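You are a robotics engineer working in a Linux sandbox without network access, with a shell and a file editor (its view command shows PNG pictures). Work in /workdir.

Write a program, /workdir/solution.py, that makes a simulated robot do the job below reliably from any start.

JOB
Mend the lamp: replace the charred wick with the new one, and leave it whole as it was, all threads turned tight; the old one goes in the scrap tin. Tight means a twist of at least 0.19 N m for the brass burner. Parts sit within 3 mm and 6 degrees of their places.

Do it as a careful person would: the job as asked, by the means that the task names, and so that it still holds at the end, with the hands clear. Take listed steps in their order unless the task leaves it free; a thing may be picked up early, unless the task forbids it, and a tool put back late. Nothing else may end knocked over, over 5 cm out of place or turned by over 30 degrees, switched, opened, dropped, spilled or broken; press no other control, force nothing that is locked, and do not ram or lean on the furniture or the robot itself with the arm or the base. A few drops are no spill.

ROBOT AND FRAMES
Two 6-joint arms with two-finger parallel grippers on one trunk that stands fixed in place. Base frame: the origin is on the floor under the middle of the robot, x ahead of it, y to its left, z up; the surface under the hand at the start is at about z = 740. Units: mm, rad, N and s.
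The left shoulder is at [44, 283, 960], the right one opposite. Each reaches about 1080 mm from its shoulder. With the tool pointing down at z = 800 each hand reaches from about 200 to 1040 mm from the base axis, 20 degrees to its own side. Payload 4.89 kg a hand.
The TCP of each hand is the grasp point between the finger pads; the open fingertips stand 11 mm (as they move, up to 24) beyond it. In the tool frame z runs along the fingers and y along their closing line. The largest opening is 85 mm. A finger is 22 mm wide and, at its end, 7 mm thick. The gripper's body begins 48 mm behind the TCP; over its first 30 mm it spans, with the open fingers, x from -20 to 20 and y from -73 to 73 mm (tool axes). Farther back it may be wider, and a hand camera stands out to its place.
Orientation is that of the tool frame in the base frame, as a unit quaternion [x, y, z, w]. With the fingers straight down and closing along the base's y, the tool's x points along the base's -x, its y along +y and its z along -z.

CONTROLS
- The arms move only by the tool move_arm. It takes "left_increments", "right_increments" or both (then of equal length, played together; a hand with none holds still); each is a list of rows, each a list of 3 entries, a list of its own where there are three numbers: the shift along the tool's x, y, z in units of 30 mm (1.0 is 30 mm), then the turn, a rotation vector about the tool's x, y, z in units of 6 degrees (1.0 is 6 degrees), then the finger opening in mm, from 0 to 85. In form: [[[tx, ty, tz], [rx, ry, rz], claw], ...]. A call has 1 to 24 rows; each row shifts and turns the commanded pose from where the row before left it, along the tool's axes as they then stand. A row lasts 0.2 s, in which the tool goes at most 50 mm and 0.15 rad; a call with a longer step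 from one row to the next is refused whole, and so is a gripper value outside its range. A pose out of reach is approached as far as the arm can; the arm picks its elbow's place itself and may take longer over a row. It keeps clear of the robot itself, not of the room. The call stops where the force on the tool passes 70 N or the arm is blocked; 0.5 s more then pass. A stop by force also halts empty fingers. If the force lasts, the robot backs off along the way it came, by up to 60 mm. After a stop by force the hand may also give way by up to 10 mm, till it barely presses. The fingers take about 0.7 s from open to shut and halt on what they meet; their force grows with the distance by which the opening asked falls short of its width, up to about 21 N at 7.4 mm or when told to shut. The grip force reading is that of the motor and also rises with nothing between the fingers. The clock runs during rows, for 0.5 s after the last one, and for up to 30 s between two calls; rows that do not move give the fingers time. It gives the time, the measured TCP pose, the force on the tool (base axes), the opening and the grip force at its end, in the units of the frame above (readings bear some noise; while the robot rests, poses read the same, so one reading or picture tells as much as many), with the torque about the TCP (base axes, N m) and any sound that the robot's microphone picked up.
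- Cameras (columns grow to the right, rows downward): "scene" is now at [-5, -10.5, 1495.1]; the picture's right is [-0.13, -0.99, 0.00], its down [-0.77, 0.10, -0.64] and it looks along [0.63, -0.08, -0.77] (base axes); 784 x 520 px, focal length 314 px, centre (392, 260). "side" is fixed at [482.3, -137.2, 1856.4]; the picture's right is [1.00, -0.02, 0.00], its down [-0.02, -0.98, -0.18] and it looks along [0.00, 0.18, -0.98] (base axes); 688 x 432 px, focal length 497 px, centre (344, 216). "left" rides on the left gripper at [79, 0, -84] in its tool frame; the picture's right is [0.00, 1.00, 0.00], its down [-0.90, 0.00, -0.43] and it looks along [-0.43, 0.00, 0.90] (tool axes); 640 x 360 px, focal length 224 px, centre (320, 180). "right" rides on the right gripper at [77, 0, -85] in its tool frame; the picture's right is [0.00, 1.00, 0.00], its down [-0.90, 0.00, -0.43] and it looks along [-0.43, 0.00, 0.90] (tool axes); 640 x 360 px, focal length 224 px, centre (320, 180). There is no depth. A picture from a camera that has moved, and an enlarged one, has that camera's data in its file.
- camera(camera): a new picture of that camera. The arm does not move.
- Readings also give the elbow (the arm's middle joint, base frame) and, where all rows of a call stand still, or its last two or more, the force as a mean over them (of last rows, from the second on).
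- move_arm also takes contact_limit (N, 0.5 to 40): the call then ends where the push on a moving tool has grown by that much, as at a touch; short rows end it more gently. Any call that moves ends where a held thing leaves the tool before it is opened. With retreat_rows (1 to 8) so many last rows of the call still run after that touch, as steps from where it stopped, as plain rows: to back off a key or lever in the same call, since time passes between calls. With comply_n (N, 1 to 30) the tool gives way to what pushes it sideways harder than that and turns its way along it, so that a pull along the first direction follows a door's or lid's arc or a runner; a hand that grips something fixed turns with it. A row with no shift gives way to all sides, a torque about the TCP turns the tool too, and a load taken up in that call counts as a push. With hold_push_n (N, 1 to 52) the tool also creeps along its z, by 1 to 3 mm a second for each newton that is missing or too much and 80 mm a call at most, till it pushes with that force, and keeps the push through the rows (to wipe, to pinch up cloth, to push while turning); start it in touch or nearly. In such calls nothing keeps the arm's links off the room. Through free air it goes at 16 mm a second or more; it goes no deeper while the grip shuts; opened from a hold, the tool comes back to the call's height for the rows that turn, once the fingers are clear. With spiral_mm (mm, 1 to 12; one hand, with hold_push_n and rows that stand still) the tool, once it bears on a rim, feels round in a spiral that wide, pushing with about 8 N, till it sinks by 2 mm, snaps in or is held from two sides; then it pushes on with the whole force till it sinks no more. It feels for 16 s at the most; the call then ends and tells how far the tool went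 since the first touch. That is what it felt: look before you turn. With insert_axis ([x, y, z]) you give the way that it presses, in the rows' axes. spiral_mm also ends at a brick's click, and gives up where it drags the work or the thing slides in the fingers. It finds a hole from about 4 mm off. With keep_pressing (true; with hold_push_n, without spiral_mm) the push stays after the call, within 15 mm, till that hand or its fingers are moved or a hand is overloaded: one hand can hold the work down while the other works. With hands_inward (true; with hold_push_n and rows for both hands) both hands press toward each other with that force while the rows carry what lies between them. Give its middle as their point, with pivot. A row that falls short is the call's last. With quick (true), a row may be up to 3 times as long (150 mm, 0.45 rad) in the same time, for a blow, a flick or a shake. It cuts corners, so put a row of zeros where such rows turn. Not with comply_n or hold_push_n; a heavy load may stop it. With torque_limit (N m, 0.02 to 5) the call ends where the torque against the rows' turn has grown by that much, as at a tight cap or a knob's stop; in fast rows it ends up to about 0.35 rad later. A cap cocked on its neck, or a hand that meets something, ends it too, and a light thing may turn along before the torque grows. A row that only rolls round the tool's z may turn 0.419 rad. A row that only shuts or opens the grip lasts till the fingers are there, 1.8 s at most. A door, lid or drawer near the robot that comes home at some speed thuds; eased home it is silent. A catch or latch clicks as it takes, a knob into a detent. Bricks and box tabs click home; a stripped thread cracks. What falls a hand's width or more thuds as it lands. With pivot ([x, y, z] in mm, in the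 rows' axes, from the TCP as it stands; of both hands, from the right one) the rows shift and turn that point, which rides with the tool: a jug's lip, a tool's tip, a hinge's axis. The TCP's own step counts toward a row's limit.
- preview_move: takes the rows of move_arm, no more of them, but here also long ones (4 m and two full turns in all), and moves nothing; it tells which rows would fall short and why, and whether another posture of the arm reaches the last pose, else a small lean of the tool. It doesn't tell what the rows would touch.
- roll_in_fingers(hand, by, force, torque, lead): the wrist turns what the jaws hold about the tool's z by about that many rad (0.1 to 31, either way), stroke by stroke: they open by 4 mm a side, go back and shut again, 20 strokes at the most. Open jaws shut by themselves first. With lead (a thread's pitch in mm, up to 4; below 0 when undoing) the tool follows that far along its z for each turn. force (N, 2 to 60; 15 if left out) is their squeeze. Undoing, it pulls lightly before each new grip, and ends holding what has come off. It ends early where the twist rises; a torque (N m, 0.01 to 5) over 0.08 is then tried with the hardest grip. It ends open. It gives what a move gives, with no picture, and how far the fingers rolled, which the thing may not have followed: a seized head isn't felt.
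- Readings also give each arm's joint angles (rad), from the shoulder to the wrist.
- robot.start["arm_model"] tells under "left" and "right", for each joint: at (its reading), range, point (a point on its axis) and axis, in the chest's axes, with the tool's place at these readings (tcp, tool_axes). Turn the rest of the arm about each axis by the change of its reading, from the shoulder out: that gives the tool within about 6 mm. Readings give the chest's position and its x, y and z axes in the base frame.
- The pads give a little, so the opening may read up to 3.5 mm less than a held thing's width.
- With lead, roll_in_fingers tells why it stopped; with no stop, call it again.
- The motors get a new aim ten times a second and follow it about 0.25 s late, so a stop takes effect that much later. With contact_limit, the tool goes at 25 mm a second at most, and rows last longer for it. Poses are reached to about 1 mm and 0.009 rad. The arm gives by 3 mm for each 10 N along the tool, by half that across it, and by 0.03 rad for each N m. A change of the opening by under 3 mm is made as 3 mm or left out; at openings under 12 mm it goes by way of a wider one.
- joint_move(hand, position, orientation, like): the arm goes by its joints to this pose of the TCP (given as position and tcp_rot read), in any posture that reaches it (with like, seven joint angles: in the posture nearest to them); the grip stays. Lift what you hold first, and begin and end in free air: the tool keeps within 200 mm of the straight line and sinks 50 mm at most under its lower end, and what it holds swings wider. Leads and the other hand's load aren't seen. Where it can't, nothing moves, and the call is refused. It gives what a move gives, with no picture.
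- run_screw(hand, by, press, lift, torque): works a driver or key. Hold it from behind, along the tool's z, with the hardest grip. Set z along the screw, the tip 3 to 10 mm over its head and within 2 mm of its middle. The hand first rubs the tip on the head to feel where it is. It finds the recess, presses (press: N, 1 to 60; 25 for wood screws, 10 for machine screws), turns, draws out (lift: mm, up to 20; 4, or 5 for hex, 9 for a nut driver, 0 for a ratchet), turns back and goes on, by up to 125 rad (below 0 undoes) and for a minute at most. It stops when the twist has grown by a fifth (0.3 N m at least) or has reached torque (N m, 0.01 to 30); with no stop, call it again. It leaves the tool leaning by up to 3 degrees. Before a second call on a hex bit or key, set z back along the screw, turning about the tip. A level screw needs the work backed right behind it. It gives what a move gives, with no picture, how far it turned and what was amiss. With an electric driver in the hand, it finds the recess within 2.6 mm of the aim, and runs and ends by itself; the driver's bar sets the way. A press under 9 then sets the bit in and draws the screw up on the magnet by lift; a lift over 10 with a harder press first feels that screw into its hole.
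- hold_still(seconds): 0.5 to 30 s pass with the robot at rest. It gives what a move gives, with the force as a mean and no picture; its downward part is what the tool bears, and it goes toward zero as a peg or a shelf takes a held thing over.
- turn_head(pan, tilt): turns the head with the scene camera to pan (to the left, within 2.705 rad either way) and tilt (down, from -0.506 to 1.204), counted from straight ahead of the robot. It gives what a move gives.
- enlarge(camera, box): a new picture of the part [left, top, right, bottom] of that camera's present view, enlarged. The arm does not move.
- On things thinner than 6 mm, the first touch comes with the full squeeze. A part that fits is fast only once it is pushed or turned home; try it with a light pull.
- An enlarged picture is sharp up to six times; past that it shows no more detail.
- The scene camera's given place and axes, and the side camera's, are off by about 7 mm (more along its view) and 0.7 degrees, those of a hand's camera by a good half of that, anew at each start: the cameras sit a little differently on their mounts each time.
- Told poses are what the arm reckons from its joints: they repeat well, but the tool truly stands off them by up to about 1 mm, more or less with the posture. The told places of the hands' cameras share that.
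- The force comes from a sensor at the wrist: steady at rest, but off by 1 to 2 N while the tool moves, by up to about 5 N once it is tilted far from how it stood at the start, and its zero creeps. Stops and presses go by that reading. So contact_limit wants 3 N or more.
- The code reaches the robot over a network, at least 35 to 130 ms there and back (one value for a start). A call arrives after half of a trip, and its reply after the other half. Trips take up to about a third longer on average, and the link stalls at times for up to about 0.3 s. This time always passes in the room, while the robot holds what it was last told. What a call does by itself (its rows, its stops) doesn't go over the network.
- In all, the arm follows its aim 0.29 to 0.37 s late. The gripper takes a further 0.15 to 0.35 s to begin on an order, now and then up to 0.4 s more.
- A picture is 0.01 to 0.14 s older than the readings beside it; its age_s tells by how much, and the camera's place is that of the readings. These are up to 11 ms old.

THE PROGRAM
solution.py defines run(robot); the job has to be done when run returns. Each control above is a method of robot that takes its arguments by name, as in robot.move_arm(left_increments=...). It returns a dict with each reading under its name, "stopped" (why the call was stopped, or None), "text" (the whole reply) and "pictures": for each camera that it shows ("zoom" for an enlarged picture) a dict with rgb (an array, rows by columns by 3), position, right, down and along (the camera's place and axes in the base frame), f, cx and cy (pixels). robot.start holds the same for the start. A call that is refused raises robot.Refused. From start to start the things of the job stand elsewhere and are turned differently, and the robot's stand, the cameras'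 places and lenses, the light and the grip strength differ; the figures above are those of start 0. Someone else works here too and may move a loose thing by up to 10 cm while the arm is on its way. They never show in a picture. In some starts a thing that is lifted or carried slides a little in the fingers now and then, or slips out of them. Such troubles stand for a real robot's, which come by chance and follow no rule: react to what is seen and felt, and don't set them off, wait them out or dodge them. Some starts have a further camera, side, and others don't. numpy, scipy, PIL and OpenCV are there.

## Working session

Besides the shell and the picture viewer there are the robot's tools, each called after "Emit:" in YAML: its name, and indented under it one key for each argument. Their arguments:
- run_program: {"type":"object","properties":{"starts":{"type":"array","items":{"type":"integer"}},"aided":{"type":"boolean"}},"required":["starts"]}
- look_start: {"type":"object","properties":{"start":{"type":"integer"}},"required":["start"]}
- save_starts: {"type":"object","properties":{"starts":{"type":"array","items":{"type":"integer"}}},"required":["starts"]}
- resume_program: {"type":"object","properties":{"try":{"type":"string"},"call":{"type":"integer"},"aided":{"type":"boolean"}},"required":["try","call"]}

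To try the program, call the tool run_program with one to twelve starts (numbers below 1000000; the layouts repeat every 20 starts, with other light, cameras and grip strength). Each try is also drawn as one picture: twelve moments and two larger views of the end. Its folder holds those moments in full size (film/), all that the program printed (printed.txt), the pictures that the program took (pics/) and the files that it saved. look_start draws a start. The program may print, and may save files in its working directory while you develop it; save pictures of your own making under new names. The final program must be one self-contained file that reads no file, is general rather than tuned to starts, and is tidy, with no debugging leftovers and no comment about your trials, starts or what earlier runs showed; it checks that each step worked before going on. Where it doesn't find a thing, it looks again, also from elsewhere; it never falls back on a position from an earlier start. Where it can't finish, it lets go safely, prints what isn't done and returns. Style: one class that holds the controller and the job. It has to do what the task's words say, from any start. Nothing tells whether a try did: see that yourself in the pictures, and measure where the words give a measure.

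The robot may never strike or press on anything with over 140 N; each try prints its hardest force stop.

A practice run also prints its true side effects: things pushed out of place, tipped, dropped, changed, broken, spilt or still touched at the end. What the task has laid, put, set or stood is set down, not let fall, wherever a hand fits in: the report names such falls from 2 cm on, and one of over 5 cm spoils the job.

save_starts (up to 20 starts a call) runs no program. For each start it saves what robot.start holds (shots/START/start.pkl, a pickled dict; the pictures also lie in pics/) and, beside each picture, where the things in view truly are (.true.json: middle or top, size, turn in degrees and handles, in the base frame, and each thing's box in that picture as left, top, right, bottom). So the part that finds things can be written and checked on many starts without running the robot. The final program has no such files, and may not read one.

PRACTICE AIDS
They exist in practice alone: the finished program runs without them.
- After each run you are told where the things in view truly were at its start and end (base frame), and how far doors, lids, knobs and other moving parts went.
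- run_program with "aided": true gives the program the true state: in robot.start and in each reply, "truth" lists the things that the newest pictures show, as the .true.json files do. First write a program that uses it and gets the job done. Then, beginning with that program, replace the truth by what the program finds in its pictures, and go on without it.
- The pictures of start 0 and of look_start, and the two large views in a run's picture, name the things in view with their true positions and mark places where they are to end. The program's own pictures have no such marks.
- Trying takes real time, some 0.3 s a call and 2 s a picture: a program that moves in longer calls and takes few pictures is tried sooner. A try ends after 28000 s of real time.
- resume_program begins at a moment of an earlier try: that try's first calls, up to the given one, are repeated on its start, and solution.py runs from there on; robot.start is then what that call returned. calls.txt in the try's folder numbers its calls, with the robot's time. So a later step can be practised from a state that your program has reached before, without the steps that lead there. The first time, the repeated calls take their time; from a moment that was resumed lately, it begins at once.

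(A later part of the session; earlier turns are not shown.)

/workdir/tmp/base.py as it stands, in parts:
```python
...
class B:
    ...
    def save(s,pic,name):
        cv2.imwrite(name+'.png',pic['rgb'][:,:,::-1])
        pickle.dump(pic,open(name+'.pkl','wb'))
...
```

```bash
cd /workdir/tmp && sed -n 421,801p body.py
```

```text
        border = margin * view.f / length(points - view.position).mean()
        half = np.clip(np.ptp(pixels, axis=0) / 2 + border, 30, size / 2)
        centre = np.clip((pixels.min(0) + pixels.max(0)) / 2, half, size - half)
        box = np.r_[centre - half, centre + half].astype(int).tolist()
        return make_view(self.robot.enlarge(camera=hand, box=box)["pictures"]["zoom"], mount)

    def examine(self, thing, base, axis, aside, rise=0.0, tilt=0.0, unsure=False):
        """The best fit of a thing, within these bounds of a pose, to a new close-up."""
        view = self.close_up(thing.aside, base, axis, aside + 4)
        if thing is self.tin:
            places = grid(base, aside + 20, 2.5)
            values, yaws = tin_score(thing, view, places, 1.5)
            return Record(base=places[values.argmax()], axis=UP, yaw=yaws[values.argmax()], quality=values.max())
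        found = fit(aspect(thing, view, base, axis), view, base, axis, aside, rise, tilt)
        if unsure and thing in self.wicks:
            judge_wick(thing, view, found)
        if unsure and thing is self.chimney and found.base[2] < TABLE + 50:
            judge_glass(thing, view, found)
        if unsure and lowest_point(thing, found.base, found.axis) < TABLE - 6:
            found.quality -= 0.2
        return found

    def accept(self, thing, found):
        if found.quality > SEEN:
            self.note(thing, found.base, found.axis)
            if thing is self.tin:
                thing.yaw = found.yaw
        return found.quality > SEEN

    def sight(self, thing, aside=15):
        """Measure a thing's pose near where it was; tells whether it is there."""
        freedom = () if self.seated(thing) or self.standing(thing) else (6, 0.15)
        return self.accept(thing, self.examine(thing, thing.base, thing.axis, aside, *freedom))

    def find_lamp(self):
        """Find the lamp in the first pictures, or else in new ones, and measure it from close by."""
        lamp, places = whole_lamp(), grid(np.array([700.0, 0.0, TABLE]), 480, 8)
        views = [make_view(picture, np.zeros(6)) for camera, picture in self.robot.start["pictures"].items()
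                 if camera != "side"]
        for attempt in range(3):
            values = sum(score(lamp, view, places, UP, 5, 16) for view in views)
            for place in places[list(peaks(places, values, 80, 2))]:
                for part in [self.font] + self.stack:
                    part.base = place + part.seat * UP
                self.use(min(HANDS, key=lambda hand: length(place - self.shoulder(hand))))
                self.travel(self.within_reach(place + 320 * UP, tool_down(0.0)), tool_down(0.0))
                if self.sight(self.shade, 50) and self.calibrate():
                    return
            views = []
            for hand, side in HANDS.items():
                self.use(hand)
                self.travel(np.array([500.0 + 120 * attempt, side * 150, TABLE + 390]), tool_down(0.0))
                views.append(self.picture())
        raise RuntimeError("the lamp is not to be seen")

    def calibrate(self):
        """Measure how the working hand's camera sits, by looking at the lamp's top from five sides."""
        part = [thing for thing in [self.font] + self.stack if self.seated(thing)][-1]
        rim = shape(part.height, 30, part.above.rings[:2])
        top = part.base + part.height * UP
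        level = max(self.travel_height(), top[2] + 75)
        views = []
        for yaw, offset in ((-1.4, (0, 0, 10)), (0, (0, 0, 10)), (1.4, (0, 0, 10)), (0, (0, 70, 0)), (0, (-60, 0, 70))):
            self.travel(self.within_reach(at_height(top, level) + offset, tool_down(yaw)), tool_down(yaw))
            views.append(self.close_up(rim, part.base, UP, 16))
        result = fit_mount(rim, views, part.base)
        if result:
            self.mount[self.hand] = result[0]
            self.note(part, result[1])
        return bool(result)

    def look_at(self, centre, back, left, height):
        """Go to look down on a place from so far back, to its left and over the table."""
        position, facing = at_height(centre, TABLE) + [-back, left, height], tool_down(0.0)
        position[2] = max(position[2], self.travel_height(self.load.part if self.load else None))
        self.travel(self.within_reach(position, facing), facing)

    def views_round(self, centre, lookouts):
        """Pictures from places round centre, given as so far back, to the hand's own side and over the table."""
        for back, aside, height in lookouts:
            self.look_at(centre, back, HANDS[self.hand] * aside, height)
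            yield self.picture()

    def survey(self):
        """Look over the table from several sides, to map its bare top and find the new wick and the tin."""
        missing = [self.new_wick, self.tin]
        lookouts = [(60, 170, 390), (70, -130, 390), (200, 40, 390), (0, 290, 390), (0, -280, 390)]
        for count, view in enumerate(self.views_round(self.font.base, lookouts), 1):
            self.map_table(bare_table(view, self.font.base))
            searches = [(thing, self.search(thing, view, self.top, [0.0])) for thing in missing]
            missing = [thing for thing, finds in searches if not self.confirm(thing, finds)]
            if count > 2 and not missing:
                return self.map_clutter()
        raise RuntimeError("cannot find the " + " or the ".join(thing.name for thing in missing))

    def locate(self, thing):
        """Look for a thing from several sides, round where it was last, in whatever pose it may be."""
        lookouts = [(0, 0, 290), (50, 140, 320), (50, -140, 320), (130, 0, 390), (60, 300, 390), (60, -300, 390)]
        centre = at_height(middle(thing), TABLE)
        for count, view in enumerate(self.views_round(centre, lookouts)):
            region = self.top & (length(CELLS - centre) < 280 + 100 * count)
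            if count < 3:
                region &= ~self.littered
            ignored = [self.tin] * (count < 3 and thing not in [self.tin, *self.wicks])
            finds = self.search(thing, view, region, [0.0, *thing.tilts], ignored)
            if self.confirm(thing, finds):
                return
        raise RuntimeError(f"cannot find the {thing.name}")

    def search(self, thing, view, region, tilts, ignored=()):
        """The best two fits among the things in a wide view that look most like this one."""
        carried = self.load.part if self.load else None
        lamp = [self.font] + self.stack if self.seated(thing) else []
        others = [other for other in self.things
                  if other.base is not None and other not in [thing, carried, self.tin] + lamp]
        hide(view, [*others, *ignored], CELLS[self.wall_gap(CELLS) > (-400 if lamp else -15)])
        finds = []
        for pose_and_bounds in self.candidates(thing, view, region, tilts):
            finds.append(self.examine(thing, *pose_and_bounds, unsure=True))
            if finds[-1].quality > PLAIN:
                break
        return best_first(finds)[:2]

    def candidates(self, thing, view, region, tilts):
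        """Poses of a thing that are worth a close look, each with how far off it may be."""
        places = CELLS[region]
        if thing is self.tin:
            places = CELLS[::2, ::2][region[::2, ::2]]
            yield from ((places[k], UP, 10) for k in peaks(places, tin_score(thing, view, places, 4)[0], 30, 3))
            return
        near_lamp = len(tilts) > 1 and length((thing.base - self.font.base)[:2]) < 130
        if near_lamp:
            yield self.seat(thing) + 12 * UP, UP, 18, 14, 0.3
        if len(tilts) > 1 and thing in self.wicks:
            # A fallen wick is too small for its outline to tell in a wide view, but its brass band shows.
            values = brass_specks(view, places, thing.radius)
            for k in peaks(places, np.where(values > 0.1, values, -np.inf), 30, 3):
                near, spots = self.close_up(thing.aside, places[k], UP, 25), grid(places[k], 20, CELL)
                for pose in likeliest(thing, near, [(spots, tilt) for tilt in tilts])[:2]:
                    yield pose.base, pose.axis, 4, 4, 0.15
            tilts = [0.0]
        on_lamp = [(places + thing.seat * UP, 0.0)] * (thing in self.stack)
        poses = likeliest(thing, view, [(places, tilt) for tilt in tilts] + on_lamp)
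        upright = next((k for k, pose in enumerate(poses) if pose.axis[2] == 1), 0)
        for pose in poses[:4] + poses[max(upright, 4):upright + 1]:
            yield (pose.base, pose.axis, 10) + (10, 0.25) * int(pose.axis[2] < 1)
        if near_lamp:
            # It may hang on the lamp askew.
            yield self.seat(thing) + 12 * UP, UP, 15 + 0.45 * thing.height, 12 + 0.25 * thing.height, 1.1

    def confirm(self, thing, finds):
        """Look at each find once more from its other side, if the hand is free; tells whether one is the thing."""
        for found in finds:
            if found.quality > SEEN and not self.load:
                centre = found.base + thing.height / 2 * found.axis
                self.look_at(centre, 20, np.copysign(100, centre[1] - self.aim[self.hand][0][1]), 290)
                freedom = (6, 0.15) if found.axis[2] < 1 else ()
                found = self.examine(thing, found.base, found.axis, 8, *freedom, unsure=True)
            if found.quality > SURE:
                return self.accept(thing, found)
        return False

    def map_table(self, bare):
        """Take the table's outline from its bare cells; the leaflets stand along its far side."""
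        self.bare = self.bare | bare
        corners = np.argwhere(self.bare)[:, ::-1].astype(np.int32)
        if len(corners) < 100:
            raise RuntimeError("cannot make out the table top")
        hull = cv2.convexHull(corners)
        self.top = cv2.fillConvexPoly(np.zeros(bare.shape, np.uint8), hull, 1) > 0
        yaws = np.radians(np.arange(-70, 70, 0.5))
        normals = np.c_[np.cos(yaws), np.sin(yaws), 0 * yaws]
        depths = CELLS[hull[:, 0, 1], hull[:, 0, 0]] @ normals.T
        best = np.ptp(depths, axis=0).argmin()
        self.wall = Record(yaw=yaws[best], normal=normals[best], depth=depths[:, best].max())

    def map_clutter(self):
        """Whatever is on the table away from the things of the job counts as columns of a fixed height."""
        covered = cv2.erode(np.uint8(self.top & ~self.bare), disc(8)) > 0
        for thing in (self.font, self.tin, self.new_wick):
            covered &= length(CELLS - thing.base) > thing.radius + 75
        cells = CELLS[::4, ::4][covered[::4, ::4]]
        self.clutter = np.c_[cells[:, :2], np.tile([12, TABLE + CLUTTER], (len(cells), 1))]
        self.littered = cv2.dilate(np.uint8(covered), disc(20)) > 0

    def rule_out(self, place):
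        """Set nothing down at this place any more."""
        self.bare = self.bare & (length(CELLS - at_height(place, TABLE)) > 15)

    # ------------------------------------------------------------ planning

    def shoulder(self, hand):
        return np.add(self.robot.start["chest position"], self.robot.start["arm_model"][hand]["point"][0])

    def wrist(self, hand, position, rotation):
        """At this pose of the tool: the two ends of the wrist's offset, and how far the hand is rolled."""
        shoulder, centre = self.shoulder(hand), position - TOOL_LENGTH * rotation[:, 2]
        x, y, _ = centre - shoulder
        heading = np.arctan2(y, x) + HANDS[hand] * np.arcsin(min(WRIST_OFFSET / np.hypot(x, y), 1))
        across = np.array([-np.sin(heading), np.cos(heading), 0.0])
        link = np.cross(rotation[:, 2], across)
        roll = np.arctan2(link @ rotation[:, 1], -link @ rotation[:, 0]) if length(link) > 0.3 else np.pi
        joint = centre - WRIST_LINK * unit(link)
        return joint, joint + HANDS[hand] * WRIST_OFFSET * across, roll

    def spare_reach(self, hand, position, rotation):
        """How much further the arm could stretch or fold at this pose; below 0 where it can't take it."""
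        _, forearm_end, roll = self.wrist(hand, position, rotation)
        span = length(forearm_end - self.shoulder(hand))
        return min(ARM_SPAN - span, span - ARM_FOLD) if abs(roll) < 2.8 else -1.0

    def within_reach(self, position, rotation):
        """The position, drawn toward the middle of the working arm's reach as far as is needed."""
        easy = at_height(self.shoulder(self.hand) + [520, -120 * HANDS[self.hand], 0], position[2])
        for _ in range(120):
            if self.spare_reach(self.hand, position, rotation) > 8:
                break
            position = position + 10 * unit(easy - position)
        return position

    def wall_gap(self, points):
        return self.wall.depth - points @ self.wall.normal

    def obstacles(self, part, place):
        """What stands on the table, but for the part and what is under it at place, as columns."""
        known = [thing for thing in self.things if thing.base is not None and thing is not part]
        return np.vstack([self.clutter[length(self.clutter[:, :2] - place[:2]) > 60]] + [
            columns(thing) for thing in known if thing is self.tin or length((thing.base - place)[:2]) > 30])

    def clearance(self, hand, position, rotation, body, obstacles):
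        """The least gap between the hand and wrist at this pose and the obstacles or the leaflets."""
        centres = np.vstack([position + body[:, :3] @ rotation.T, *self.wrist(hand, position, rotation)[:2]])
        radii = np.r_[body[:, 3], 60, 60][:, None]
        if (centres[:, 2:] - radii).min() < TABLE + 1:
            return -np.inf
        aside = np.c_[length(centres[:, None, :2] - obstacles[:, :2]) - obstacles[:, 2], self.wall_gap(centres)]
        above = centres[:, 2:] - np.r_[obstacles[:, 3], TABLE + BACKDROP]
        return (np.hypot(np.maximum(aside, 0), np.maximum(above, 0)) - radii).min()

    def grip_costs(self, hand, part, base, axis, lean):
        """The yaws at which a part at this pose might be held, and how awkward each is; infinite if impossible."""
        heading = np.arctan2(axis[1], axis[0])
        along = (np.r_[SPINS + np.pi, SPINS] + heading) % (2 * np.pi) - np.pi
        yaws = self.wall.yaw + YAWS if abs(axis[2]) > 0.95 else along
        body, obstacles = hand_body(part.opening), self.obstacles(part, base + part.height / 2 * axis)
        costs = np.full(len(yaws), np.inf)
        for k, yaw in enumerate(yaws):
            position, rotation = grip_pose(part, base, axis, yaw, lean)
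            slant = np.arccos(np.clip(-rotation[2, 2], -1, 1))
            if slant > 1.42 or any(length(position - p) < 12 and np.trace(r.T @ rotation) > 2.8 for p, r in self.blocked):
                continue
            level = max(position[2] + HOVER, self.travel_height(part, rotation))
            spare = min(self.spare_reach(hand, p, rotation) for p in (position, at_height(position, level)))
            if spare > 5 and (gap := self.clearance(hand, position, rotation, body, obstacles)) > 1:
                costs[k] = max(0, 20 - gap) / 3 + max(0, 20 - spare) / 5 + abs(yaw - self.wall.yaw) + 12 * slant ** 1.5
        return yaws, costs

    def plan(self, part, goal, leans):
        """The hand, yaw and lean of the best grip for taking the part to goal, if there is any."""
        best, least = None, np.inf
        for hand in HANDS:
            for lean in leans:
                yaws, here = self.grip_costs(hand, part, part.base, part.axis, lean)
                if here.min() < least:
                    later, there = self.grip_costs(hand, part, *goal, lean)
                    costs = here[:, None] + there + np.abs(yaws[:, None] - later) \
                        + (hand != self.hand) + 4 * (hand not in self.mount)
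                    if costs.min() < least:
                        best, least = (hand, yaws[costs.min(1).argmin()], lean), costs.min()
        return best

    def parking_spots(self, part, hands):
        """Bare places for the part, best first, that leave room for the parts still to come off the lamp."""
        edge = cv2.distanceTransform(np.uint8(self.bare), cv2.DIST_L2, 5)[::2, ::2] * CELL
        reach = np.max([length((CELLS[::2, ::2] - self.shoulder(hand))[..., :2]) for hand in hands], 0)
        usable = (edge > 20) & (reach < 880)
        places, edge, reach = CELLS[::2, ::2][usable], edge[usable], reach[usable]
        way = (places - self.font.base)[:, :2]

        def options(parts, taken):
            size = parts[0].radius
            cost = 0.15 * length(way) + 2 * np.maximum(0, 35 + size - edge) + np.maximum(0, reach - 790) \
                + np.maximum(0, 70 + size - self.wall_gap(places)) + np.where(edge > size + 8, 0, np.inf)
            for centre, radius in taken:
                offset = (centre - self.font.base)[:2]
                gap = length(way - offset) - radius - size
                cost += np.where(gap > 12, np.maximum(0, 125 - min(radius, size) - gap) ** 2 / 50, np.inf)
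                if length(offset) > 1:
                    # It is better not to carry the part over other things.
                    share = np.clip(way @ offset / np.maximum(length(way) ** 2, 1), 0, 1)
                    cost += 0.5 * np.maximum(0, radius + size - length(share[:, None] * way - offset))
            for k in peaks(places, -cost, 50, 12 if len(parts) > 1 else 4):
                later = options(parts[1:], taken + [(places[k], size)]) if len(parts) > 1 else [(0, None)]
                yield cost[k] + min((total for total, _ in later), default=1e4), places[k]

        taken = [(middle(thing), thing.radius + thing.height / 2 * length(thing.axis[:2]))
                 for thing in self.things if thing is not part and thing not in self.stack]
        coming = [other for other in self.stack[:0:-1] if other is not part and self.old_wick in self.stack]
        return [place for _, place in sorted(options([part] + coming, taken), key=lambda option: option[0])[:4]]

    # ------------------------------------------------------------ moving

    def measured(self, hand, reading=None):
        reading = reading or self.reading
        return np.array(reading[hand + "_position"], float), Rotation.from_quat(reading[hand + "_tcp_rot"]).as_matrix()

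    def sensed(self, name):
        return np.array(self.reading[f"{self.hand}_{name}"], float)

    def move(self, position=None, rotation=None, claw=None, step=45.0, turn=0.14, rest=1, **limits):
        """Move the working hand in a straight line; tells whether it got there unstopped."""
        hand = self.hand
        start = self.aim[hand]
        goal = (start[0] if position is None else position, start[1] if rotation is None else rotation)
        if claw is not None:
            self.claw[hand] = float(claw)
        path = waypoints(start, goal, min(step, 28.0) if self.load else step, turn) + [goal] * rest
        rows = [[(r0.T @ (p1 - p0) / 30).tolist(), (np.degrees(turn_of(r0.T @ r1)) / 6).tolist(), self.claw[hand]]
                for (p0, r0), (p1, r1) in zip(path, path[1:])]
        for k in range(0, len(rows), 24):
            self.reading = self.robot.move_arm(**{hand + "_increments": rows[k:k + 24]}, **limits)
            if self.reading["stopped"]:
                break
        position, rotation = self.measured(hand)
        off, twist = position - goal[0], turn_of(goal[1].T @ rotation)
        arrived = not self.reading["stopped"] and length(off) < 4 and length(twist) < 0.04
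        trim = 0.3 if rest else 0.0
        if arrived:
            self.aim[hand] = goal[0] + trim * off, goal[1] @ turn_by(trim * twist)
        else:
            pressing = not self.reading["stopped"] and length(self.sensed("ft_force")) > 10
            self.aim[hand] = goal if pressing else (position, rotation)
        if self.load:
            self.check_grip()
        return arrived

    def check_grip(self):
        """Raise if the part has left the fingers, and remember where that was."""
        part = self.load.part
        if "left the tool" in (self.reading["stopped"] or "") or abs(self.sensed("gripper_width") - part.width) > 4:
            base, part.axis = self.load_pose()
            part.base = at_height(base, min(base[2], TABLE + part.seat + 30))
            part.dropped, self.load = True, None
            raise RuntimeError(f"the {part.name} slipped out of the fingers")

    def grip(self, claw):
        self.move(claw=claw, rest=0)
        return float(self.sensed("gripper_width"))

    def travel_height(self, part=None, *rotations):
        """The TCP's height at which the hand, turned so, and the part that it holds pass over everything."""
        tops = [columns(thing)[:, 3].max() for thing in self.things if thing is not part and thing.base is not None]
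        depths = [(OPEN_HAND[:, 3] - OPEN_HAND[:, :3] @ rotation[2]).max() + 18 for rotation in rotations]
        # The part may slide till its top is at the fingertips.
        return max(tops) + max([FINGERTIP + (part.height if part else 18)] + depths)

    def travel(self, position, rotation, claw=None):
        """Go to a pose over the top of everything on the table."""
        here, facing = self.aim[self.hand]
        level = self.travel_height(self.load.part if self.load else None, facing, rotation)
        legs = [(at_height(here, level), None, None)] if here[2] < level - 2 else []
        if position[2] < level - 2:
            legs.append((at_height(position, level), rotation, claw))
        for leg in legs:
            if not self.move(*leg, rest=0) and self.reading["stopped"]:
                raise RuntimeError("the arm was stopped on its way")
        if not self.move(position, rotation, claw):
            raise RuntimeError("the arm does not get where it should")

    def use(self, hand):
        """Make this the working hand, with the other one drawn back out of its way."""
        if hand != self.hand:
            self.hand = next(other for other in HANDS if other != hand)
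            self.travel(at_height(self.shoulder(self.hand) + [330, 30 * HANDS[self.hand], 0], TABLE + 400), tool_down(0.0))
            self.hand = hand
        if self.mount and hand not in self.mount and not self.calibrate():
            raise RuntimeError(f"the {hand} hand's camera does not see the lamp")


def run(robot):
    LampMender(robot).mend()
```

```bash
cd /workdir/tmp && cat lg.sh; cat debug.py; ./lg.sh 027_119 125 175 "XXXX" | cut -c1-230
```

```text
#!/bin/bash
# lg.sh 020_34 from to [regex to drop]
d=/workdir/runs/${1/_/_start}
awk -v a=$2 -v b=$3 '{c=substr($2,2)+0; if(c>=a&&c<=b)print}' $d/log.txt | grep -Ev "${4:-XXXX}" | sed -E 's/^ *[0-9.]+ //; s/([0-9]{2})\.[0-9]+([], ])/\1\2/g; s/\.0([], ])/\1/g; s/, /,/g; s/ +/ /g; s/; the commanded.*tool got//' | cut -c1-175


# ======================= development logging (not part of the final program)
import time as _time, traceback as _tb, sys as _sys
_INJECT = 0.0
_ON, _LO, _HI, _EACH, _TIP = "", 20, 420, 2, 0
_NEAR = 0
_LOG = open('log.txt', 'w')
_T = {}
_FITS = []
_NAMES = {'font': 'oil lamp font', 'new wick': 'wick', 'charred wick': 'charred wick', 'burner': 'brass burner',
          'chimney': 'glass chimney', 'shade': 'milk glass shade', 'tin': 'scrap tin'}
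_ST = Record(t=0.0, pics=0, calls=0, me=None, drop=None, load=None, drops={}, view=None)
def _fmt(x):
    if isinstance(x, np.ndarray): return np.round(x, 1 if np.abs(x).max() > 1.001 else 2).tolist()
    if isinstance(x, (float, np.floating)): return round(float(x), 2)
    if isinstance(x, (tuple, list)): return [_fmt(y) for y in x]
    return getattr(x, 'name', getattr(x, '__name__', x))
def _log(*a):
    print('%6.1f c%d' % (_ST.t, _ST.calls), *[_fmt(x) for x in a], file=_LOG, flush=True)
class _Spy:
    def __init__(s, r):
        s.r = r; s.start = r.start; s.Refused = r.Refused; s.seen(r.start)
        s.rng = np.random.default_rng(int(np.abs(r.start['pictures']['left']['rgb']).sum()))
    def seen(s, res):
        if 'time' in res: _ST.t = res['time']
        for t in res.get('truth', []) or []:
            if 'centre' in t and t['name'] in _NAMES.values():
                o = _T.get(t['name']); me = _ST.me
                held = me and me.load and _NAMES[me.load.part.name] == t['name']
                if o and not held and not o['held'] and (length(np.subtract(o['centre'], t['centre'])) > 5 or abs(o['tilt'] - t['tilt']) > 3):
                    _log('   MOVED', t['name'], o['centre'], '->', t['centre'], 'tilt', t['tilt'], 'since c%d' % o['at'])
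                _T[t['name']] = dict(t, at=_ST.calls, held=held)
        if _ST.me and _ST.me.load and _NAMES[_ST.me.load.part.name] in _T: _T[_NAMES[_ST.me.load.part.name]]['held'] = True
    def inject(s, kw):
        me = _ST.me
        if not (_INJECT and me and me.load): return
        if me.load is not _ST.load:
            _ST.load = me.load; n = me.load.part.name
            _ST.drop = s.rng.uniform(_LO, _HI) if not (_NEAR and me.load.part.dropped) and s.rng.random() < _INJECT and (not _ON or any(w in n for w in _ON.split(','))) and _ST.drops.get(n, 0) < _EACH and sum(_ST.drops.values()) < 7 else None
        if _ST.drop is None: return
        rows = kw[me.hand + '_increments']
        p, R = me.measured(me.hand)
        for k, r in enumerate(rows):
            p = p + 30 * R @ np.array(r[0]); R = R @ turn_by(np.radians(6) * np.array(r[1]))
            if _NEAR and length((p - me.font.base)[:2]) > _NEAR: continue
            _ST.drop -= 30 * length(np.array(r[0]))
            if _ST.drop < 0:
                if _TIP and k < 14 and me.measured(me.hand)[0][2] > 940:
                    a = s.rng.uniform(-np.pi, np.pi); n = int(s.rng.integers(_TIP - 1, _TIP + 2))
                    rows = rows[:k] + [[[0, 0, 0], [1.3 * np.cos(a), 1.3 * np.sin(a), 0], 0.0]] * n + [[[0, 0, 0], [0, 0, 0], 0.0]]; k += n
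                kw[me.hand + '_increments'] = (rows[:k] + [[a, b, 85.0] for a, b, _ in rows[k:k + 3]] + [[[0, 0, 0], [0, 0, 0], 85.0]] * 2)[-24:] if k < 20 else rows
                if k < 20:
                    _ST.drop = None; n = me.load.part.name; _ST.drops[n] = _ST.drops.get(n, 0) + 1; _log('   INJECT', n)
                return
    def __getattr__(s, name):
        def call(**kw):
            _ST.calls += 1
            if name == 'move_arm': s.inject(kw)
            res = getattr(s.r, name)(**kw); s.seen(res)
            if res.get('pictures'): _ST.pics += 1
            if res.get('stopped'):
                h = _ST.me.hand
                _log('   STOP', res['stopped'].replace('the force on the tool changed by as much as was asked', 'touch').replace('stopped in ', '')[:110], np.array(res[h + '_position']), 'F', np.array(res[h + '_ft_force']), 'Tz', res[h + '_ft_torque'][2], 'w', res[h + '_gripper_width'])
            if 'thud' in res.get('text', '') or 'crack' in res.get('text', ''): _log('   SOUND', [l for l in res['text'].split('\n') if 'thud' in l or 'crack' in l][0][:80])
            return res
        return call
def _truth(name):
    t = _T.get(_NAMES.get(name))
    return t if t and t['at'] == _ST.calls else None
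_close_up, _examine = LampMender.close_up, LampMender.examine
def _cu(self, *a):
    _ST.view = _close_up(self, *a); return _ST.view
def _ex(self, thing, base, axis, *spread, **kw):
    f = _examine(self, thing, base, axis, *spread, **kw); view = _ST.view
    t = _truth(thing.name); c = f.base + f.axis * thing.height / 2
    _log('   fit', thing.name, _sys._getframe(1).f_code.co_name, 'p%d' % _ST.pics, spread, 'q', f.quality, 'c', c, 'd', f.base - base, 'tilt', np.degrees(np.arccos(np.clip(f.axis[2], -1, 1))),
         *(('ERR', c - t['centre'], 'ttilt', t['tilt']) if t else ()))
    _FITS.append(dict(name=thing.name, pic=_ST.pics, call=_ST.calls, base=base, axis=axis, spread=spread, found=vars(f), truth=t,
                      position=view.position, axes=view.axes, held=bool(self.load), by=_sys._getframe(1).f_code.co_name))
    if thing is not self.tin:
        im = (view.image[:, :, ::-1] ** 1.5 * 255).astype(np.uint8).copy()
        p, _, s = outline(aspect(thing, view, f.base, f.axis), f.base[None], f.axis[None], view.position, 36)
        for u in project(view, p[0][s[0]]): cv2.circle(im, tuple(int(x) for x in np.round(np.clip(u, -1e4, 1e4) * 16)), 20, (0, 0, 255), -1, cv2.LINE_AA, 4)
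        cv2.putText(im, '%s %.2f' % (thing.name, f.quality), (4, im.shape[0] - 8), 0, 0.9, (0, 255, 0), 2)
        cv2.imwrite('fit_%03d.jpg' % _ST.pics, im)
    return f
LampMender.close_up, LampMender.examine = _cu, _ex
def _wrap(name):
    inner = getattr(LampMender, name)
    def outer(self, *a, **k):
        _ST.me = self
        args = [x for x in a if not hasattr(x, 'image') and not (isinstance(x, np.ndarray) and x.size > 3)]
        if name == 'withdraw' and self.hand: self.picture(); self.robot.camera(camera='scene'); _log('     T', {k: (v['centre'], v['tilt']) for k, v in _T.items() if k in _NAMES.values()})
        if name not in _QUIET: _log('>', name, *args)
        if name == 'search' and len(a[3]) > 1: cv2.imwrite('wide_%03d.jpg' % _ST.pics, (a[1].image[:, :, ::-1] ** 2 * 255).astype(np.uint8))
        if name == 'bring':
            import pickle; pickle.dump({k: v for k, v in vars(self).items() if k not in ('robot', 'reading')}, open('state_%03d.pkl' % _ST.calls, 'wb'))
        try: r = inner(self, *a, **k)
        except RuntimeError as e:
            if name in ('bring', 'recover'): _log('  RAISE', str(e))
            raise
        except Exception:
            if name in ('bring', 'recover', 'survey'): _tb.print_exc(file=_LOG)
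            raise
        if name in _SHOW: _log('  <', name, *(args if name in _QUIET else ()), '=', r)
        if name == 'roll': _log('     Tz', self.sensed('ft_torque')[2], 'F', self.sensed('ft_force'), 'w', float(self.sensed('gripper_width')), 'z', self.measured(self.hand)[0][2])
        if name == 'locate': _log('  FOUND', a[0].name, middle(a[0]), 'axis', a[0].axis, 'truth', *[_T.get(_NAMES[a[0].name], {}).get(k) for k in ('centre', 'tilt')], 'stack', len(self.stack))
        if name == 'map_table': _log('     wall', np.degrees(self.wall.yaw), self.wall.depth)
        if name == 'calibrate': _log('     mount', self.mount.get(self.hand, np.zeros(6))[:3], np.degrees(self.mount.get(self.hand, np.zeros(6))[3:]))
        if name == 'lower': _log('     at', self.measured(self.hand)[0], 'F', self.sensed('ft_force'))
        if name == 'move' and not r and not self.reading['stopped']: _log('   SHORT', self.measured(self.hand)[0], 'for', a[0] if a else None, self.reading[self.hand + '_joint angles'])
        return r
    setattr(LampMender, name, outer)
_QUIET = {'roll', 'grip', 'sight', 'plan', 'map_table', 'move', 'use', 'stroke', 'search'}
_SHOW = {'roll', 'grip', 'plan', 'calibrate', 'stroke'}
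for _n in _QUIET | _SHOW | {'bring', 'pick', 'lower', 'locate', 'survey', 'find_lamp', 'check_load', 'let_go', 'unscrew', 'screw_in', 'withdraw', 'recover'}:
    if hasattr(LampMender, _n): _wrap(_n)
def run(robot):
    t0 = _time.time()
    try:
        LampMender(_Spy(robot)).mend()
    except Exception:
        _tb.print_exc(file=_LOG); print(_tb.format_exc()[-600:])
    _LOG.flush()
    import pickle; pickle.dump(_FITS, open('fits.pkl', 'wb'))
    print('real %.0f s, cpu %.0f s, robot %.0f s, pics %d, calls %d' % (_time.time() - t0, _time.process_time(), _ST.t, _ST.pics, _ST.calls))
c125 fit charred wick check_load p42 [10,10,0.2] q 0.29 c [655,-274,775] d [2.6,0.3,6.9] tilt 13.03
c127 STOP row 11 (right hand): touch [655,-274,780] F [0.1,0.7,0.7] Tz 0.02 w 24.4
c127 at [655,-274,780] F [0.1,0.7,0.7]
c127 > let_go
c128 < grip 48 = 48.4
c130 fit charred wick let_go p43 [6,6,0.12] q 0.54 c [656,-274,758] d [0.22,0.05,-0.25] tilt 0.67
c130 > bring new wick put_on_lamp
c130 < plan new wick [[705,-60,827],[0,0,1]] = ['right',0,0]
c130 > pick new wick right 0 0.0
c134 fit new wick sight p44 [15] q 0.68 c [623,233,755] d [-0.03,-0.44,0] tilt 0.0
c135 STOP row 10 (right hand): touch [625,233,804] F [0,0.1,-0.5] Tz -0.02 w 48.4
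c135 RAISE the hand met something on its way to the new wick
c135 > recover new wick
c136 < grip 48 = 48.4
c136 > locate new wick
c140 fit new wick search p46 [10] q 0.78 c [623,233,755] d [-1.8,-0.2,0] tilt 0.0
c142 fit new wick confirm p47 [8] q 0.78 c [623,233,755] d [0.02,0.14,0] tilt 0.0
c142 FOUND new wick [623,233,755] axis [0,0,1] truth None None stack 0
c144 fit font sight p48 [15] q 0.75 c [704,-60,797] d [-0.54,0.39,0] tilt 0.0
c144 > bring new wick put_on_lamp
c144 < plan new wick [[704,-60,827],[0,0,1]] = ['right',-0.52,0]
c144 > pick new wick right -0.52 0.0
c147 fit new wick sight p49 [15] q 0.68 c [624,233,755] d [0.5,-0.55,0] tilt 0.0
c148 STOP row 10 (right hand): touch [624,234,808] F [0.2,0.2,-0.4] Tz -0.01 w 48.4
c148 RAISE the hand met something on its way to the new wick
c148 > recover new wick
c149 < grip 48 = 48.4
c149 > locate new wick
c153 fit new wick search p51 [10] q 0.8 c [623,233,755] d [-1.7,-0.3,0] tilt 0.0
c155 fit new wick confirm p52 [8] q 0.77 c [623,233,755] d [0.04,-0.15,0] tilt 0.0
c155 FOUND new wick [623,233,755] axis [0,0,1] truth None None stack 0
c157 fit font sight p53 [15] q 0.74 c [705,-60,797] d [0.33,-0.33,0] tilt 0.0
c157 > bring new wick put_on_lamp
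c157 < plan new wick [[705,-60,827],[0,0,1]] = ['right',0.52,0]
c157 > pick new wick right 0.52 0.0
c160 fit new wick sight p54 [15] q 0.65 c [623,233,755] d [0.13,-0.55,0] tilt 0.0
c162 fit new wick sight p55 [8] q 0.62 c [624,233,755] d [0.4,0.23,0] tilt 0.0
c163 < grip 0 = 25.2
c164 fit new wick sight p56 [8] q 0.55 c [623,234,755] d [-0.6,1.4,0] tilt 0.0
c167 fit font sight p57 [15] q 0.74 c [705,-60,797] d [-0.02,0.11,0] tilt 0.0
c167 > lower [705,-60,827] [0,0,1] 28.0
c169 > check_load
c170 fit new wick check_load p58 [10,10,0.2] q 0.54 c [704,-60,886] d [-0.6,-0.51,-0.02] tilt 0.83
c171 fit new wick check_load p59 [10,10,0.2] q 0.35 c [708,-60,880] d [2.3,-1,12] tilt 2.84
c173 STOP row 17 (right hand): touch [703,-60,863] F [0.4,0.4,0.7] Tz 0 w 25.2
c173 at [703,-60,863] F [0.4,0.4,0.7]
c173 > let_go
c174 < grip 48 = 48.0
```

```bash
cd /workdir/tmp && ./lg.sh 027_113 138 150 "XXXX" | cut -c1-230; ls /workdir; ls /workdir/tries 2>/dev/null | tail -3
```

```text
c138 > check_load
c139 fit new wick check_load p46 [10,10,0.2] q 0.51 c [719,61,886] d [-0.17,0.4,0.11] tilt 0.8
c140 fit new wick check_load p47 [10,10,0.2] q 0.35 c [725,60,876] d [4.8,-0.7,7.7] tilt 4.16
c142 STOP row 17 (right hand): touch [720,61,864] F [-0.1,-0.8,1] Tz 0.01 w 24.1
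c142 at [720,61,864] F [-0.1,-0.8,1]
c142 > let_go
c143 < grip 48 = 47.9
c145 fit new wick let_go p48 [6,6,0.12] q 0.76 c [719,61,842] d [0.19,-0.13,0.31] tilt 0.3
c145 > bring burner put_on_lamp
c145 < plan burner [[719,61,818],[0,0,1]] [0] = ['left',0,0]
c145 > pick burner left 0 0.0
c146 SHORT [386,-447,1138] for [389,-449,1140] [-0.51,-0.47,0,1.94,1.47,1.57,-0.5]
c146 RAISE the arm does not get where it should
c146 > recover burner
c147 < grip 68 = 68.0
c147 > locate burner
c150 fit burner search p50 [10] q 0.85 c [655,320,764] d [0.19,-0.13,0] tilt 0.0
pics
runs
shots
solution.py
start0
tmp
```

```bash
cd /workdir/tmp && ./lg.sh 027_119 20 60 "sight|check_load|grip" | cut -c1-200; echo ...; ./lg.sh 027_119 228 250 "XXXX"; ls ../runs/027_start119 | grep -v -E "fit_|state_"; ls ../runs/027_start119/film
```

```text
c21 fit tin confirm p11 [8] q 0.79 c [656,-274,751] d [0,0,0] tilt 0.0
c23 wall 0 880.0
c25 wall 0 880.0
c25 > bring shade set_aside
c25 < plan shade [[600,72,740],[0,0,1]] = ['right',0,0]
c25 > pick shade right 0 0.0
c32 STOP row 5 (right hand): the held thing left the tool; the commanded pose is now the measured one [705,-60,993] F [0.4,0.1,-0.1] Tz -0.01 w 36.0
c32 RAISE the shade slipped out of the fingers
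c32 > recover shade
c33 > locate shade
c37 fit shade search p18 [18,14,0.3] q 0.82 c [704,-60,891] d [-0.2,0.3,-11] tilt 0.19
c39 fit shade confirm p19 [8,6,0.15] q 0.75 c [704,-59,891] d [-0.7,1.1,-0.2] tilt 0.5
c39 FOUND shade [704,-59,890] axis [0,0,1] truth None None stack 4
c39 > bring shade set_aside
c39 < plan shade [[600,72,740],[0,0,1]] = ['right',0,0]
c39 > pick shade right 0 0.0
c46 > lower [600,72,740] [0,0,1]
c52 STOP row 6 (right hand): touch [601,71,846] F [-0.1,0.2,-1.3] Tz 0.01 w 52.0
c52 at [601,71,846] F [-0.1,0.2,-1.3]
c52 > let_go
c55 fit shade let_go p25 [6,6,0.12] q 0.81 c [600,71,792] d [0.14,-0.21,0.34] tilt 0.28
c58 > bring chimney set_aside
c58 < plan chimney [[560,-104,740],[0,0,1]] = ['right',0,0]
c58 > pick chimney right 0 0.0
...
c228 > check_load
c229 fit chimney check_load p72 [10,10,0.2] q 0.64 c [702,-58,971] d [-0.9,1,0.6] tilt 0.54
c231 STOP row 20 (right hand): touch [705,-59,945] F [-0.1,0.1,0.5] Tz 0 w 34.4
c231 at [705,-59,945] F [-0.1,0.1,0.5]
c231 > let_go
c232 < grip 60 = 60.8
c234 fit chimney let_go p73 [6,6,0.12] q 0.63 c [704,-59,896] d [0.02,0.55,0.44] tilt 0.2
c234 > bring shade put_on_lamp
c234 < plan shade [[704,-60,838],[0,0,1]] = ['right',0,0]
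c234 > pick shade right 0 0.0
c237 fit shade sight p74 [15] q 0.03 c [602,65,792] d [2.4,-6.5,0] tilt 0.0
c237 RAISE the shade is not where it was
c237 > recover shade
c238 < grip 80 = 80.8
c238 > locate shade
c242 fit shade search p76 [10] q 0.83 c [592,147,792] d [-0.12,-0.28,0] tilt 0.0
c244 fit shade confirm p77 [8] q 0.82 c [592,147,792] d [-0.09,-0.17,0] tilt 0.0
c244 FOUND shade [592,147,792] axis [0,0,1] truth None None stack 3
c246 fit chimney sight p78 [15] q 0.68 c [704,-59,896] d [0.6,0.08,0] tilt 0.0
c246 > bring shade put_on_lamp
c246 < plan shade [[704,-60,838],[0,0,1]] = ['right',0,0]
c246 > pick shade right 0 0.0
c249 fit shade sight p79 [15] q 0.82 c [592,147,792] d [0.19,-0.12,0] tilt 0.0
calls.txt
film
film.png
fits.pkl
log.txt
pics
printed.txt
solution.py
wide_017.jpg
wide_045.jpg
wide_050.jpg
wide_075.jpg
00_0s.png
01_25s.png
02_51s.png
03_76s.png
04_103s.png
05_131s.png
06_159s.png
07_198s.png
08_251s.png
09_313s.png
10_389s.png
11_446s.png
```

```bash
cd /workdir/tmp && cat ../runs/027_start119/printed.txt | head -40; python -c "
from PIL import Image
import glob
fs=['../runs/027_start119/film/%s.png'%n for n in ['07_198s','08_251s']]+['../runs/027_start119/wide_045.jpg','../runs/027_start119/wide_075.jpg']
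ims=[Image.open(f).convert('RGB') for f in fs]
print([i.size for i in ims])
W=640
ims=[i.resize((W,int(i.size[1]*W/i.size[0]))) for i in ims]
H=max(i.size[1] for i in ims)
m=Image.new('RGB',(2*W,2*H))
for k,i in enumerate(ims): m.paste(i,((k%2)*W,(k//2)*H))
m.save('m.png')
"
```

```text
Setback: the shade slipped out of the fingers.
Setback: the hand met something on its way to the new wick.
Setback: the hand met something on its way to the new wick.
Setback: the shade is not where it was.
The lamp is mended.
real 712 s, cpu 44 s, robot 446 s, pics 87, calls 270
[(640, 400), (640, 400), (640, 360), (640, 360)]
```

View /workdir/tmp/m.png

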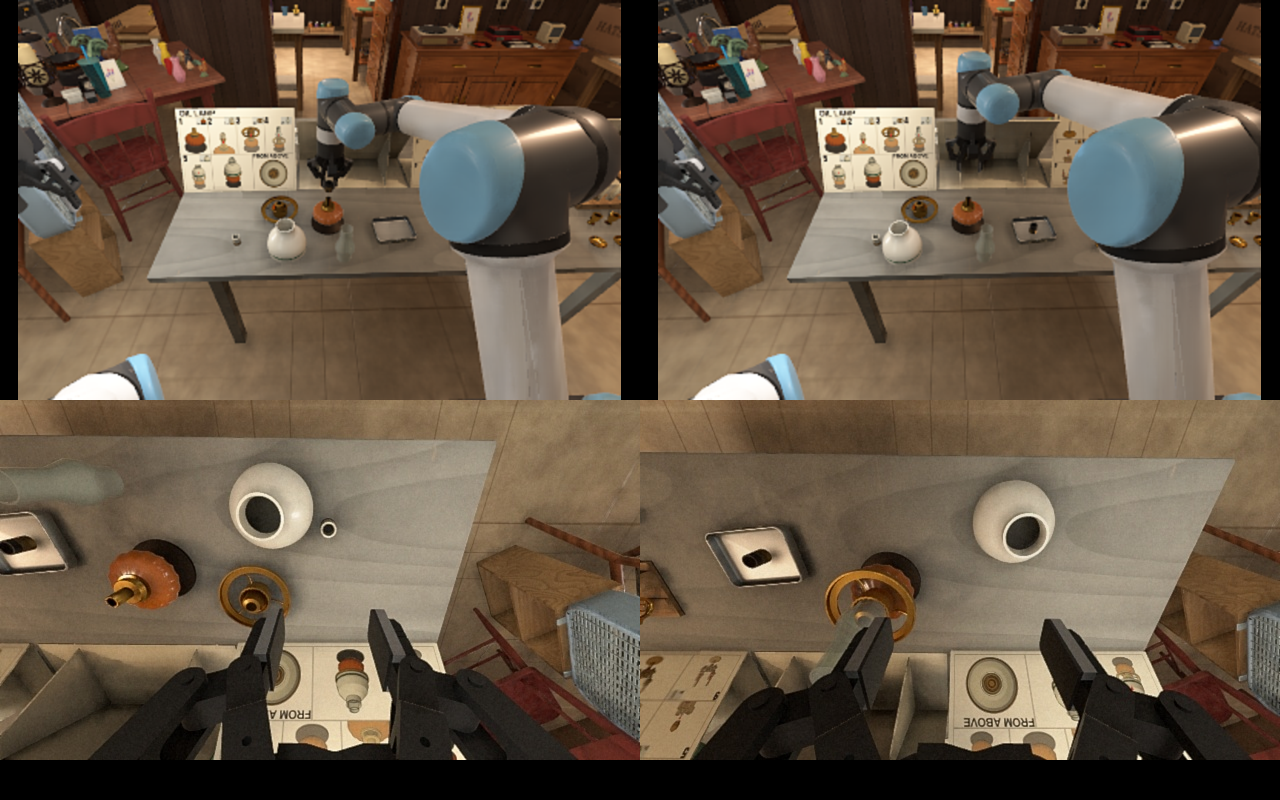

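```bash
cd /workdir/tmp && ./lg.sh 027_120 60 200 "sight p|check_load|plan|> lower|let_go$|grip 68|grip 48" | cut -c1-170 | tail -75; grep -h "fit font\|fit burner" ../runs/027_start120/log.txt | cut -c1-140 | sed -E 's/^ *[0-9.]+ //' | head -30
```

```text
c70 < grip 0 = 53.2
c71 < roll 3.14 = 3.14
c71 Tz -0.04 F [-0.1,-2.6,-0.9] w 53 z 858.4
c71 < stroke = [-1.57,1.57]
c74 < grip 0 = 53.2
c75 < roll 3.14 = 3.14
c75 Tz -0.04 F [0.4,0.4,-0.2] w 53 z 859.9
c75 < stroke = [-1.57,1.57]
c78 < grip 0 = 53.2
c79 < roll 3.14 = 3.14
c79 Tz -0.02 F [0.7,0.2,-0.1] w 53 z 861.0
c79 < stroke = [-1.57,1.57]
c82 < grip 0 = 53.2
c83 < roll 3.14 = 3.14
c83 Tz 0 F [0.4,-0.3,-0.2] w 53 z 861.3
c90 STOP row 6 (right hand): touch [646,89,779] F [0.1,0.1,0.4] Tz 0 w 53.2
c90 at [646,89,779] F [0.1,0.1,0.4]
c93 fit burner let_go p29 [6,6,0.12] q 0.8 c [647,88,764] d [-0.38,0.74,-0.19] tilt 0.24
c93 > bring charred wick put_in_tin
c93 > pick charred wick right 0 0.0
c99 < grip 0 = 25.2
c111 STOP row 11 (right hand): touch [677,-242,780] F [0.5,0.4,0.1] Tz 0.01 w 25.2
c111 at [677,-242,780] F [0.5,0.4,0.1]
c114 fit charred wick let_go p36 [6,6,0.12] q 0.54 c [677,-242,758] d [0.72,-0.06,-0.16] tilt 0.51
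c114 > bring new wick put_on_lamp
c114 > pick new wick right 0 0.0
c121 < grip 0 = 25.2
c131 STOP row 16 (right hand): touch [541,-63,862] F [0.6,0.1,0.9] Tz 0 w 25.2
c131 at [541,-63,862] F [0.6,0.1,0.9]
c134 fit new wick let_go p43 [6,6,0.12] q 0.73 c [541,-64,841] d [-0.05,-0.05,-0.29] tilt 0.43
c134 > bring burner put_on_lamp
c134 > pick burner right 0 0.0
c140 < grip 0 = 53.2
c149 STOP row 20 (right hand): touch [540,-63,860] F [0,0.2,0.9] Tz -0.02 w 53.2
c149 at [540,-63,860] F [0,0.2,0.9]
c149 > screw_in
c149 < stroke = [-1.57,1.57]
c150 < roll -1.57 = -1.57
c150 Tz 0.05 F [-4.6,-0.6,0.7] w 53 z 860.0
c153 < grip 0 = 53.2
c154 < roll -3.14 = -3.14
c154 Tz -0.04 F [5.8,6.2,1.6] w 53 z 859.8
c157 < grip 0 = 53.2
c158 < roll -3.14 = -3.14
c158 Tz 0.04 F [6,1.3,3.5] w 53 z 859.2
c161 < grip 0 = 53.2
c162 < roll -3.14 = -3.14
c162 Tz 0.02 F [5.4,-0.4,1.8] w 53 z 857.8
c165 < grip 0 = 53.2
c166 STOP row 14 (right hand): the torque grew by the amount asked; the commanded pose is now the measured one [543,-64,857] F [0.1,0.8,0.6] Tz -0.2 w 53.2
c166 < roll -3.14 = -1.45
c166 Tz -0.2 F [0.1,0.8,0.6] w 53 z 857.2
c167 < roll -0.04 = -0.04
c167 Tz 0.21 F [0.3,0,-0.1] w 53 z 857.1
c168 < roll -0.04 = -0.04
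c168 Tz 0.23 F [0.4,-0.1,0.2] w 53 z 857.1
c169 < roll -0.04 = -0.04
c169 Tz 0.26 F [0.2,-0.3,0] w 53 z 857.1
c170 < roll -0.04 = -0.04
c170 Tz 0.29 F [0.2,0.1,0.3] w 53 z 857.1
c171 < roll -0.04 = -0.04
c171 Tz 0.31 F [0.3,0.3,0.5] w 53 z 857.1
c172 < roll -0.05 = -0.05
c172 Tz 0.34 F [-0.1,0.1,-0.2] w 53 z 857.1
c175 fit burner let_go p49 [6,6,0.12] q 0.87 c [544,-65,842] d [3.4,-1,-0.2] tilt 0.16
c175 > bring chimney put_on_lamp
c175 > pick chimney right 0 0.0
c180 < grip 0 = 36.0
c188 STOP row 20 (right hand): touch [544,-64,945] F [0.2,0.7,0.7] Tz 0 w 36.0
c188 at [544,-64,945] F [0.2,0.7,0.7]
c189 < grip 60 = 60.4
c191 fit chimney let_go p55 [6,6,0.12] q 0.74 c [544,-65,896] d [-0.36,0.03,0.06] tilt 0.22
c191 > bring shade put_on_lamp
c191 > pick shade right 0 0.0
c197 < grip 0 = 53.2
c59    fit burner sight p25 [15] q 0.88 c [539.7, -64.1, 842.5] d [0.19, -0.59, 0.0] tilt 0.0
c61    fit burner sight p26 [8] q 0.68 c [539.6, -63.8, 842.5] d [-0.03, 0.24, 0.0] tilt 0.0
c63    fit burner sight p27 [8] q 0.66 c [539.5, -63.8, 842.5] d [-0.08, 0.01, 0.0] tilt 0.0
c88    fit burner check_load p28 [10, 10, 0.2] q 0.64 c [650.1, 88.1, 797.5] d [2.0, -0.1, -0.8] tilt 0.49
c93    fit burner let_go p29 [6, 6, 0.12] q 0.8 c [647.7, 88.7, 764.3] d [-0.38, 0.74, -0.19] tilt 0.24
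c125    fit font sight p40 [15] q 0.79 c [541.1, -64.0, 797.5] d [-0.18, 0.36, 0.0] tilt 0.0
c137    fit burner sight p44 [15] q 0.86 c [647.8, 88.5, 764.5] d [0.2, -0.23, 0.0] tilt 0.0
c139    fit burner sight p45 [8] q 0.64 c [647.7, 88.7, 764.5] d [-0.12, 0.2, 0.0] tilt 0.0
c141    fit burner sight p46 [8] q 0.61 c [647.6, 88.5, 764.5] d [-0.06, -0.18, 0.0] tilt 0.0
c144    fit font sight p47 [15] q 0.82 c [541.2, -64.0, 797.5] d [0.14, -0.02, 0.0] tilt 0.0
c147    fit burner check_load p48 [10, 10, 0.2] q 0.64 c [541.3, -64.5, 913.6] d [0.2, 0.11, -0.37] tilt 0.13
c175    fit burner let_go p49 [6, 6, 0.12] q 0.87 c [544.7, -65.0, 842.3] d [3.4, -1.0, -0.2] tilt 0.16
c184    fit burner sight p53 [15] q 0.83 c [544.5, -65.1, 842.5] d [-0.13, -0.14, 0.0] tilt 0.0
c201    fit burner sight p59 [15] q 0.54 c [544.3, -65.0, 842.5] d [-0.18, 0.15, 0.0] tilt 0.0
```

```bash
cd /workdir/runs && grep -H "not where it was$" */log.txt | grep RAISE | sed -E 's/\/log.txt: *[0-9.]+//' | awk '{print $1,$2,$5,$6}' | tail -40; grep -H "Tz" 027_*/log.txt | grep -v STOP | awk '{f=$1; sub(/\/log.txt.*/,"",f); for(i=1;i<=NF;i++) if($i=="Tz") v[f]=$(i+1)} END{for(f in v) print f, v[f]}' | sort | tr '\n' ';'
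```

```text
017_start16 c130 burner is
017_start5 c112 new wick
018_start11 c114 charred wick
018_start11 c182 burner is
018_start11 c192 burner is
018_start11 c202 burner is
018_start11 c212 burner is
018_start11 c222 burner is
018_start11 c232 burner is
018_start11 c242 burner is
018_start11 c252 burner is
018_start11 c262 burner is
018_start6 c139 new wick
018_start6 c206 new wick
018_start7 c125 new wick
018_start9 c155 charred wick
018_start9 c189 charred wick
018_start9 c215 charred wick
018_start9 c238 charred wick
018_start9 c249 charred wick
021_start101 c134 burner is
025_start37 c272 new wick
025_start37 c329 new wick
025_start37 c348 new wick
025_start37 c367 new wick
025_start37 c440 new wick
025_start37 c459 new wick
026_start47 c184 burner is
026_start47 c210 burner is
026_start47 c236 burner is
026_start47 c272 burner is
026_start47 c298 burner is
026_start47 c346 burner is
026_start52 c251 burner is
026_start52 c305 burner is
026_start52 c355 burner is
026_start52 c411 burner is
027_start119 c237 shade is
027_start122 c149 burner is
027_start112 0.36;027_start113 0.34;027_start114 0.34;027_start115 0.36;027_start116 0.37;027_start117 0.34;027_start118 0.37;027_start119 0.33;027_start120 0.34;027_start121 0.35;027_start122 0.36;027_start123 0.34;
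```

```bash
cd /workdir/runs && for f in $(grep -l "MOVED" */log.txt); do if ! grep -q "INJECT\|left the tool" $f; then grep -H "MOVED" $f | sed -E 's/\/log.txt: *[0-9.]+//; s/ +/ /g' | cut -c1-150; fi; done | head -30; for r in 021_start101 027_start122; do grep -E "> bring|not where|FOUND" $r/log.txt | cut -c1-100 | sed -E 's/ +/ /g' | tr '\n' ';'; echo; done
```

```text
017_start16 c129 MOVED brass burner [640.0, -403.0, 764.0] -> [692.0, -408.0, 764.0] tilt 0 since c128
017_start5 c111 MOVED wick [739.0, 355.0, 755.0] -> [747.0, 437.0, 755.0] tilt 0 since c110
 37.6 c25 > bring shade set_aside; 62.9 c40 > bring chimney set_aside; 87.7 c56 > bring burner set_aside; 160.6 c92 > bring charred wick put_in_tin; 189.5 c112 > bring new wick put_on_lamp; 219.9 c131 > bring burner put_on_lamp; 223.4 c134 RAISE the burner is not where it was; 232.2 c141 FOUND burner [676.9, 491.7, 764.5] axis [0.0, 0.0, 1.0] truth None None stack 1; 232.2 c142 > bring burner put_on_lamp; 308.8 c183 > bring chimney put_on_lamp; 337.3 c200 > bring shade put_on_lamp;
 36.5 c25 > bring shade set_aside; 62.6 c41 > bring chimney set_aside; 87.4 c57 > bring burner set_aside; 158.1 c93 > bring charred wick put_in_tin; 208.0 c125 > bring new wick put_on_lamp; 239.6 c146 > bring burner put_on_lamp; 243.0 c149 RAISE the burner is not where it was; 261.0 c156 FOUND burner [596.6, -51.3, 764.5] axis [0.0, 0.0, 1.0] truth None None stack 1; 262.8 c158 > bring burner put_on_lamp; 337.2 c199 > bring chimney put_on_lamp; 364.1 c215 > bring shade put_on_lamp;
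```

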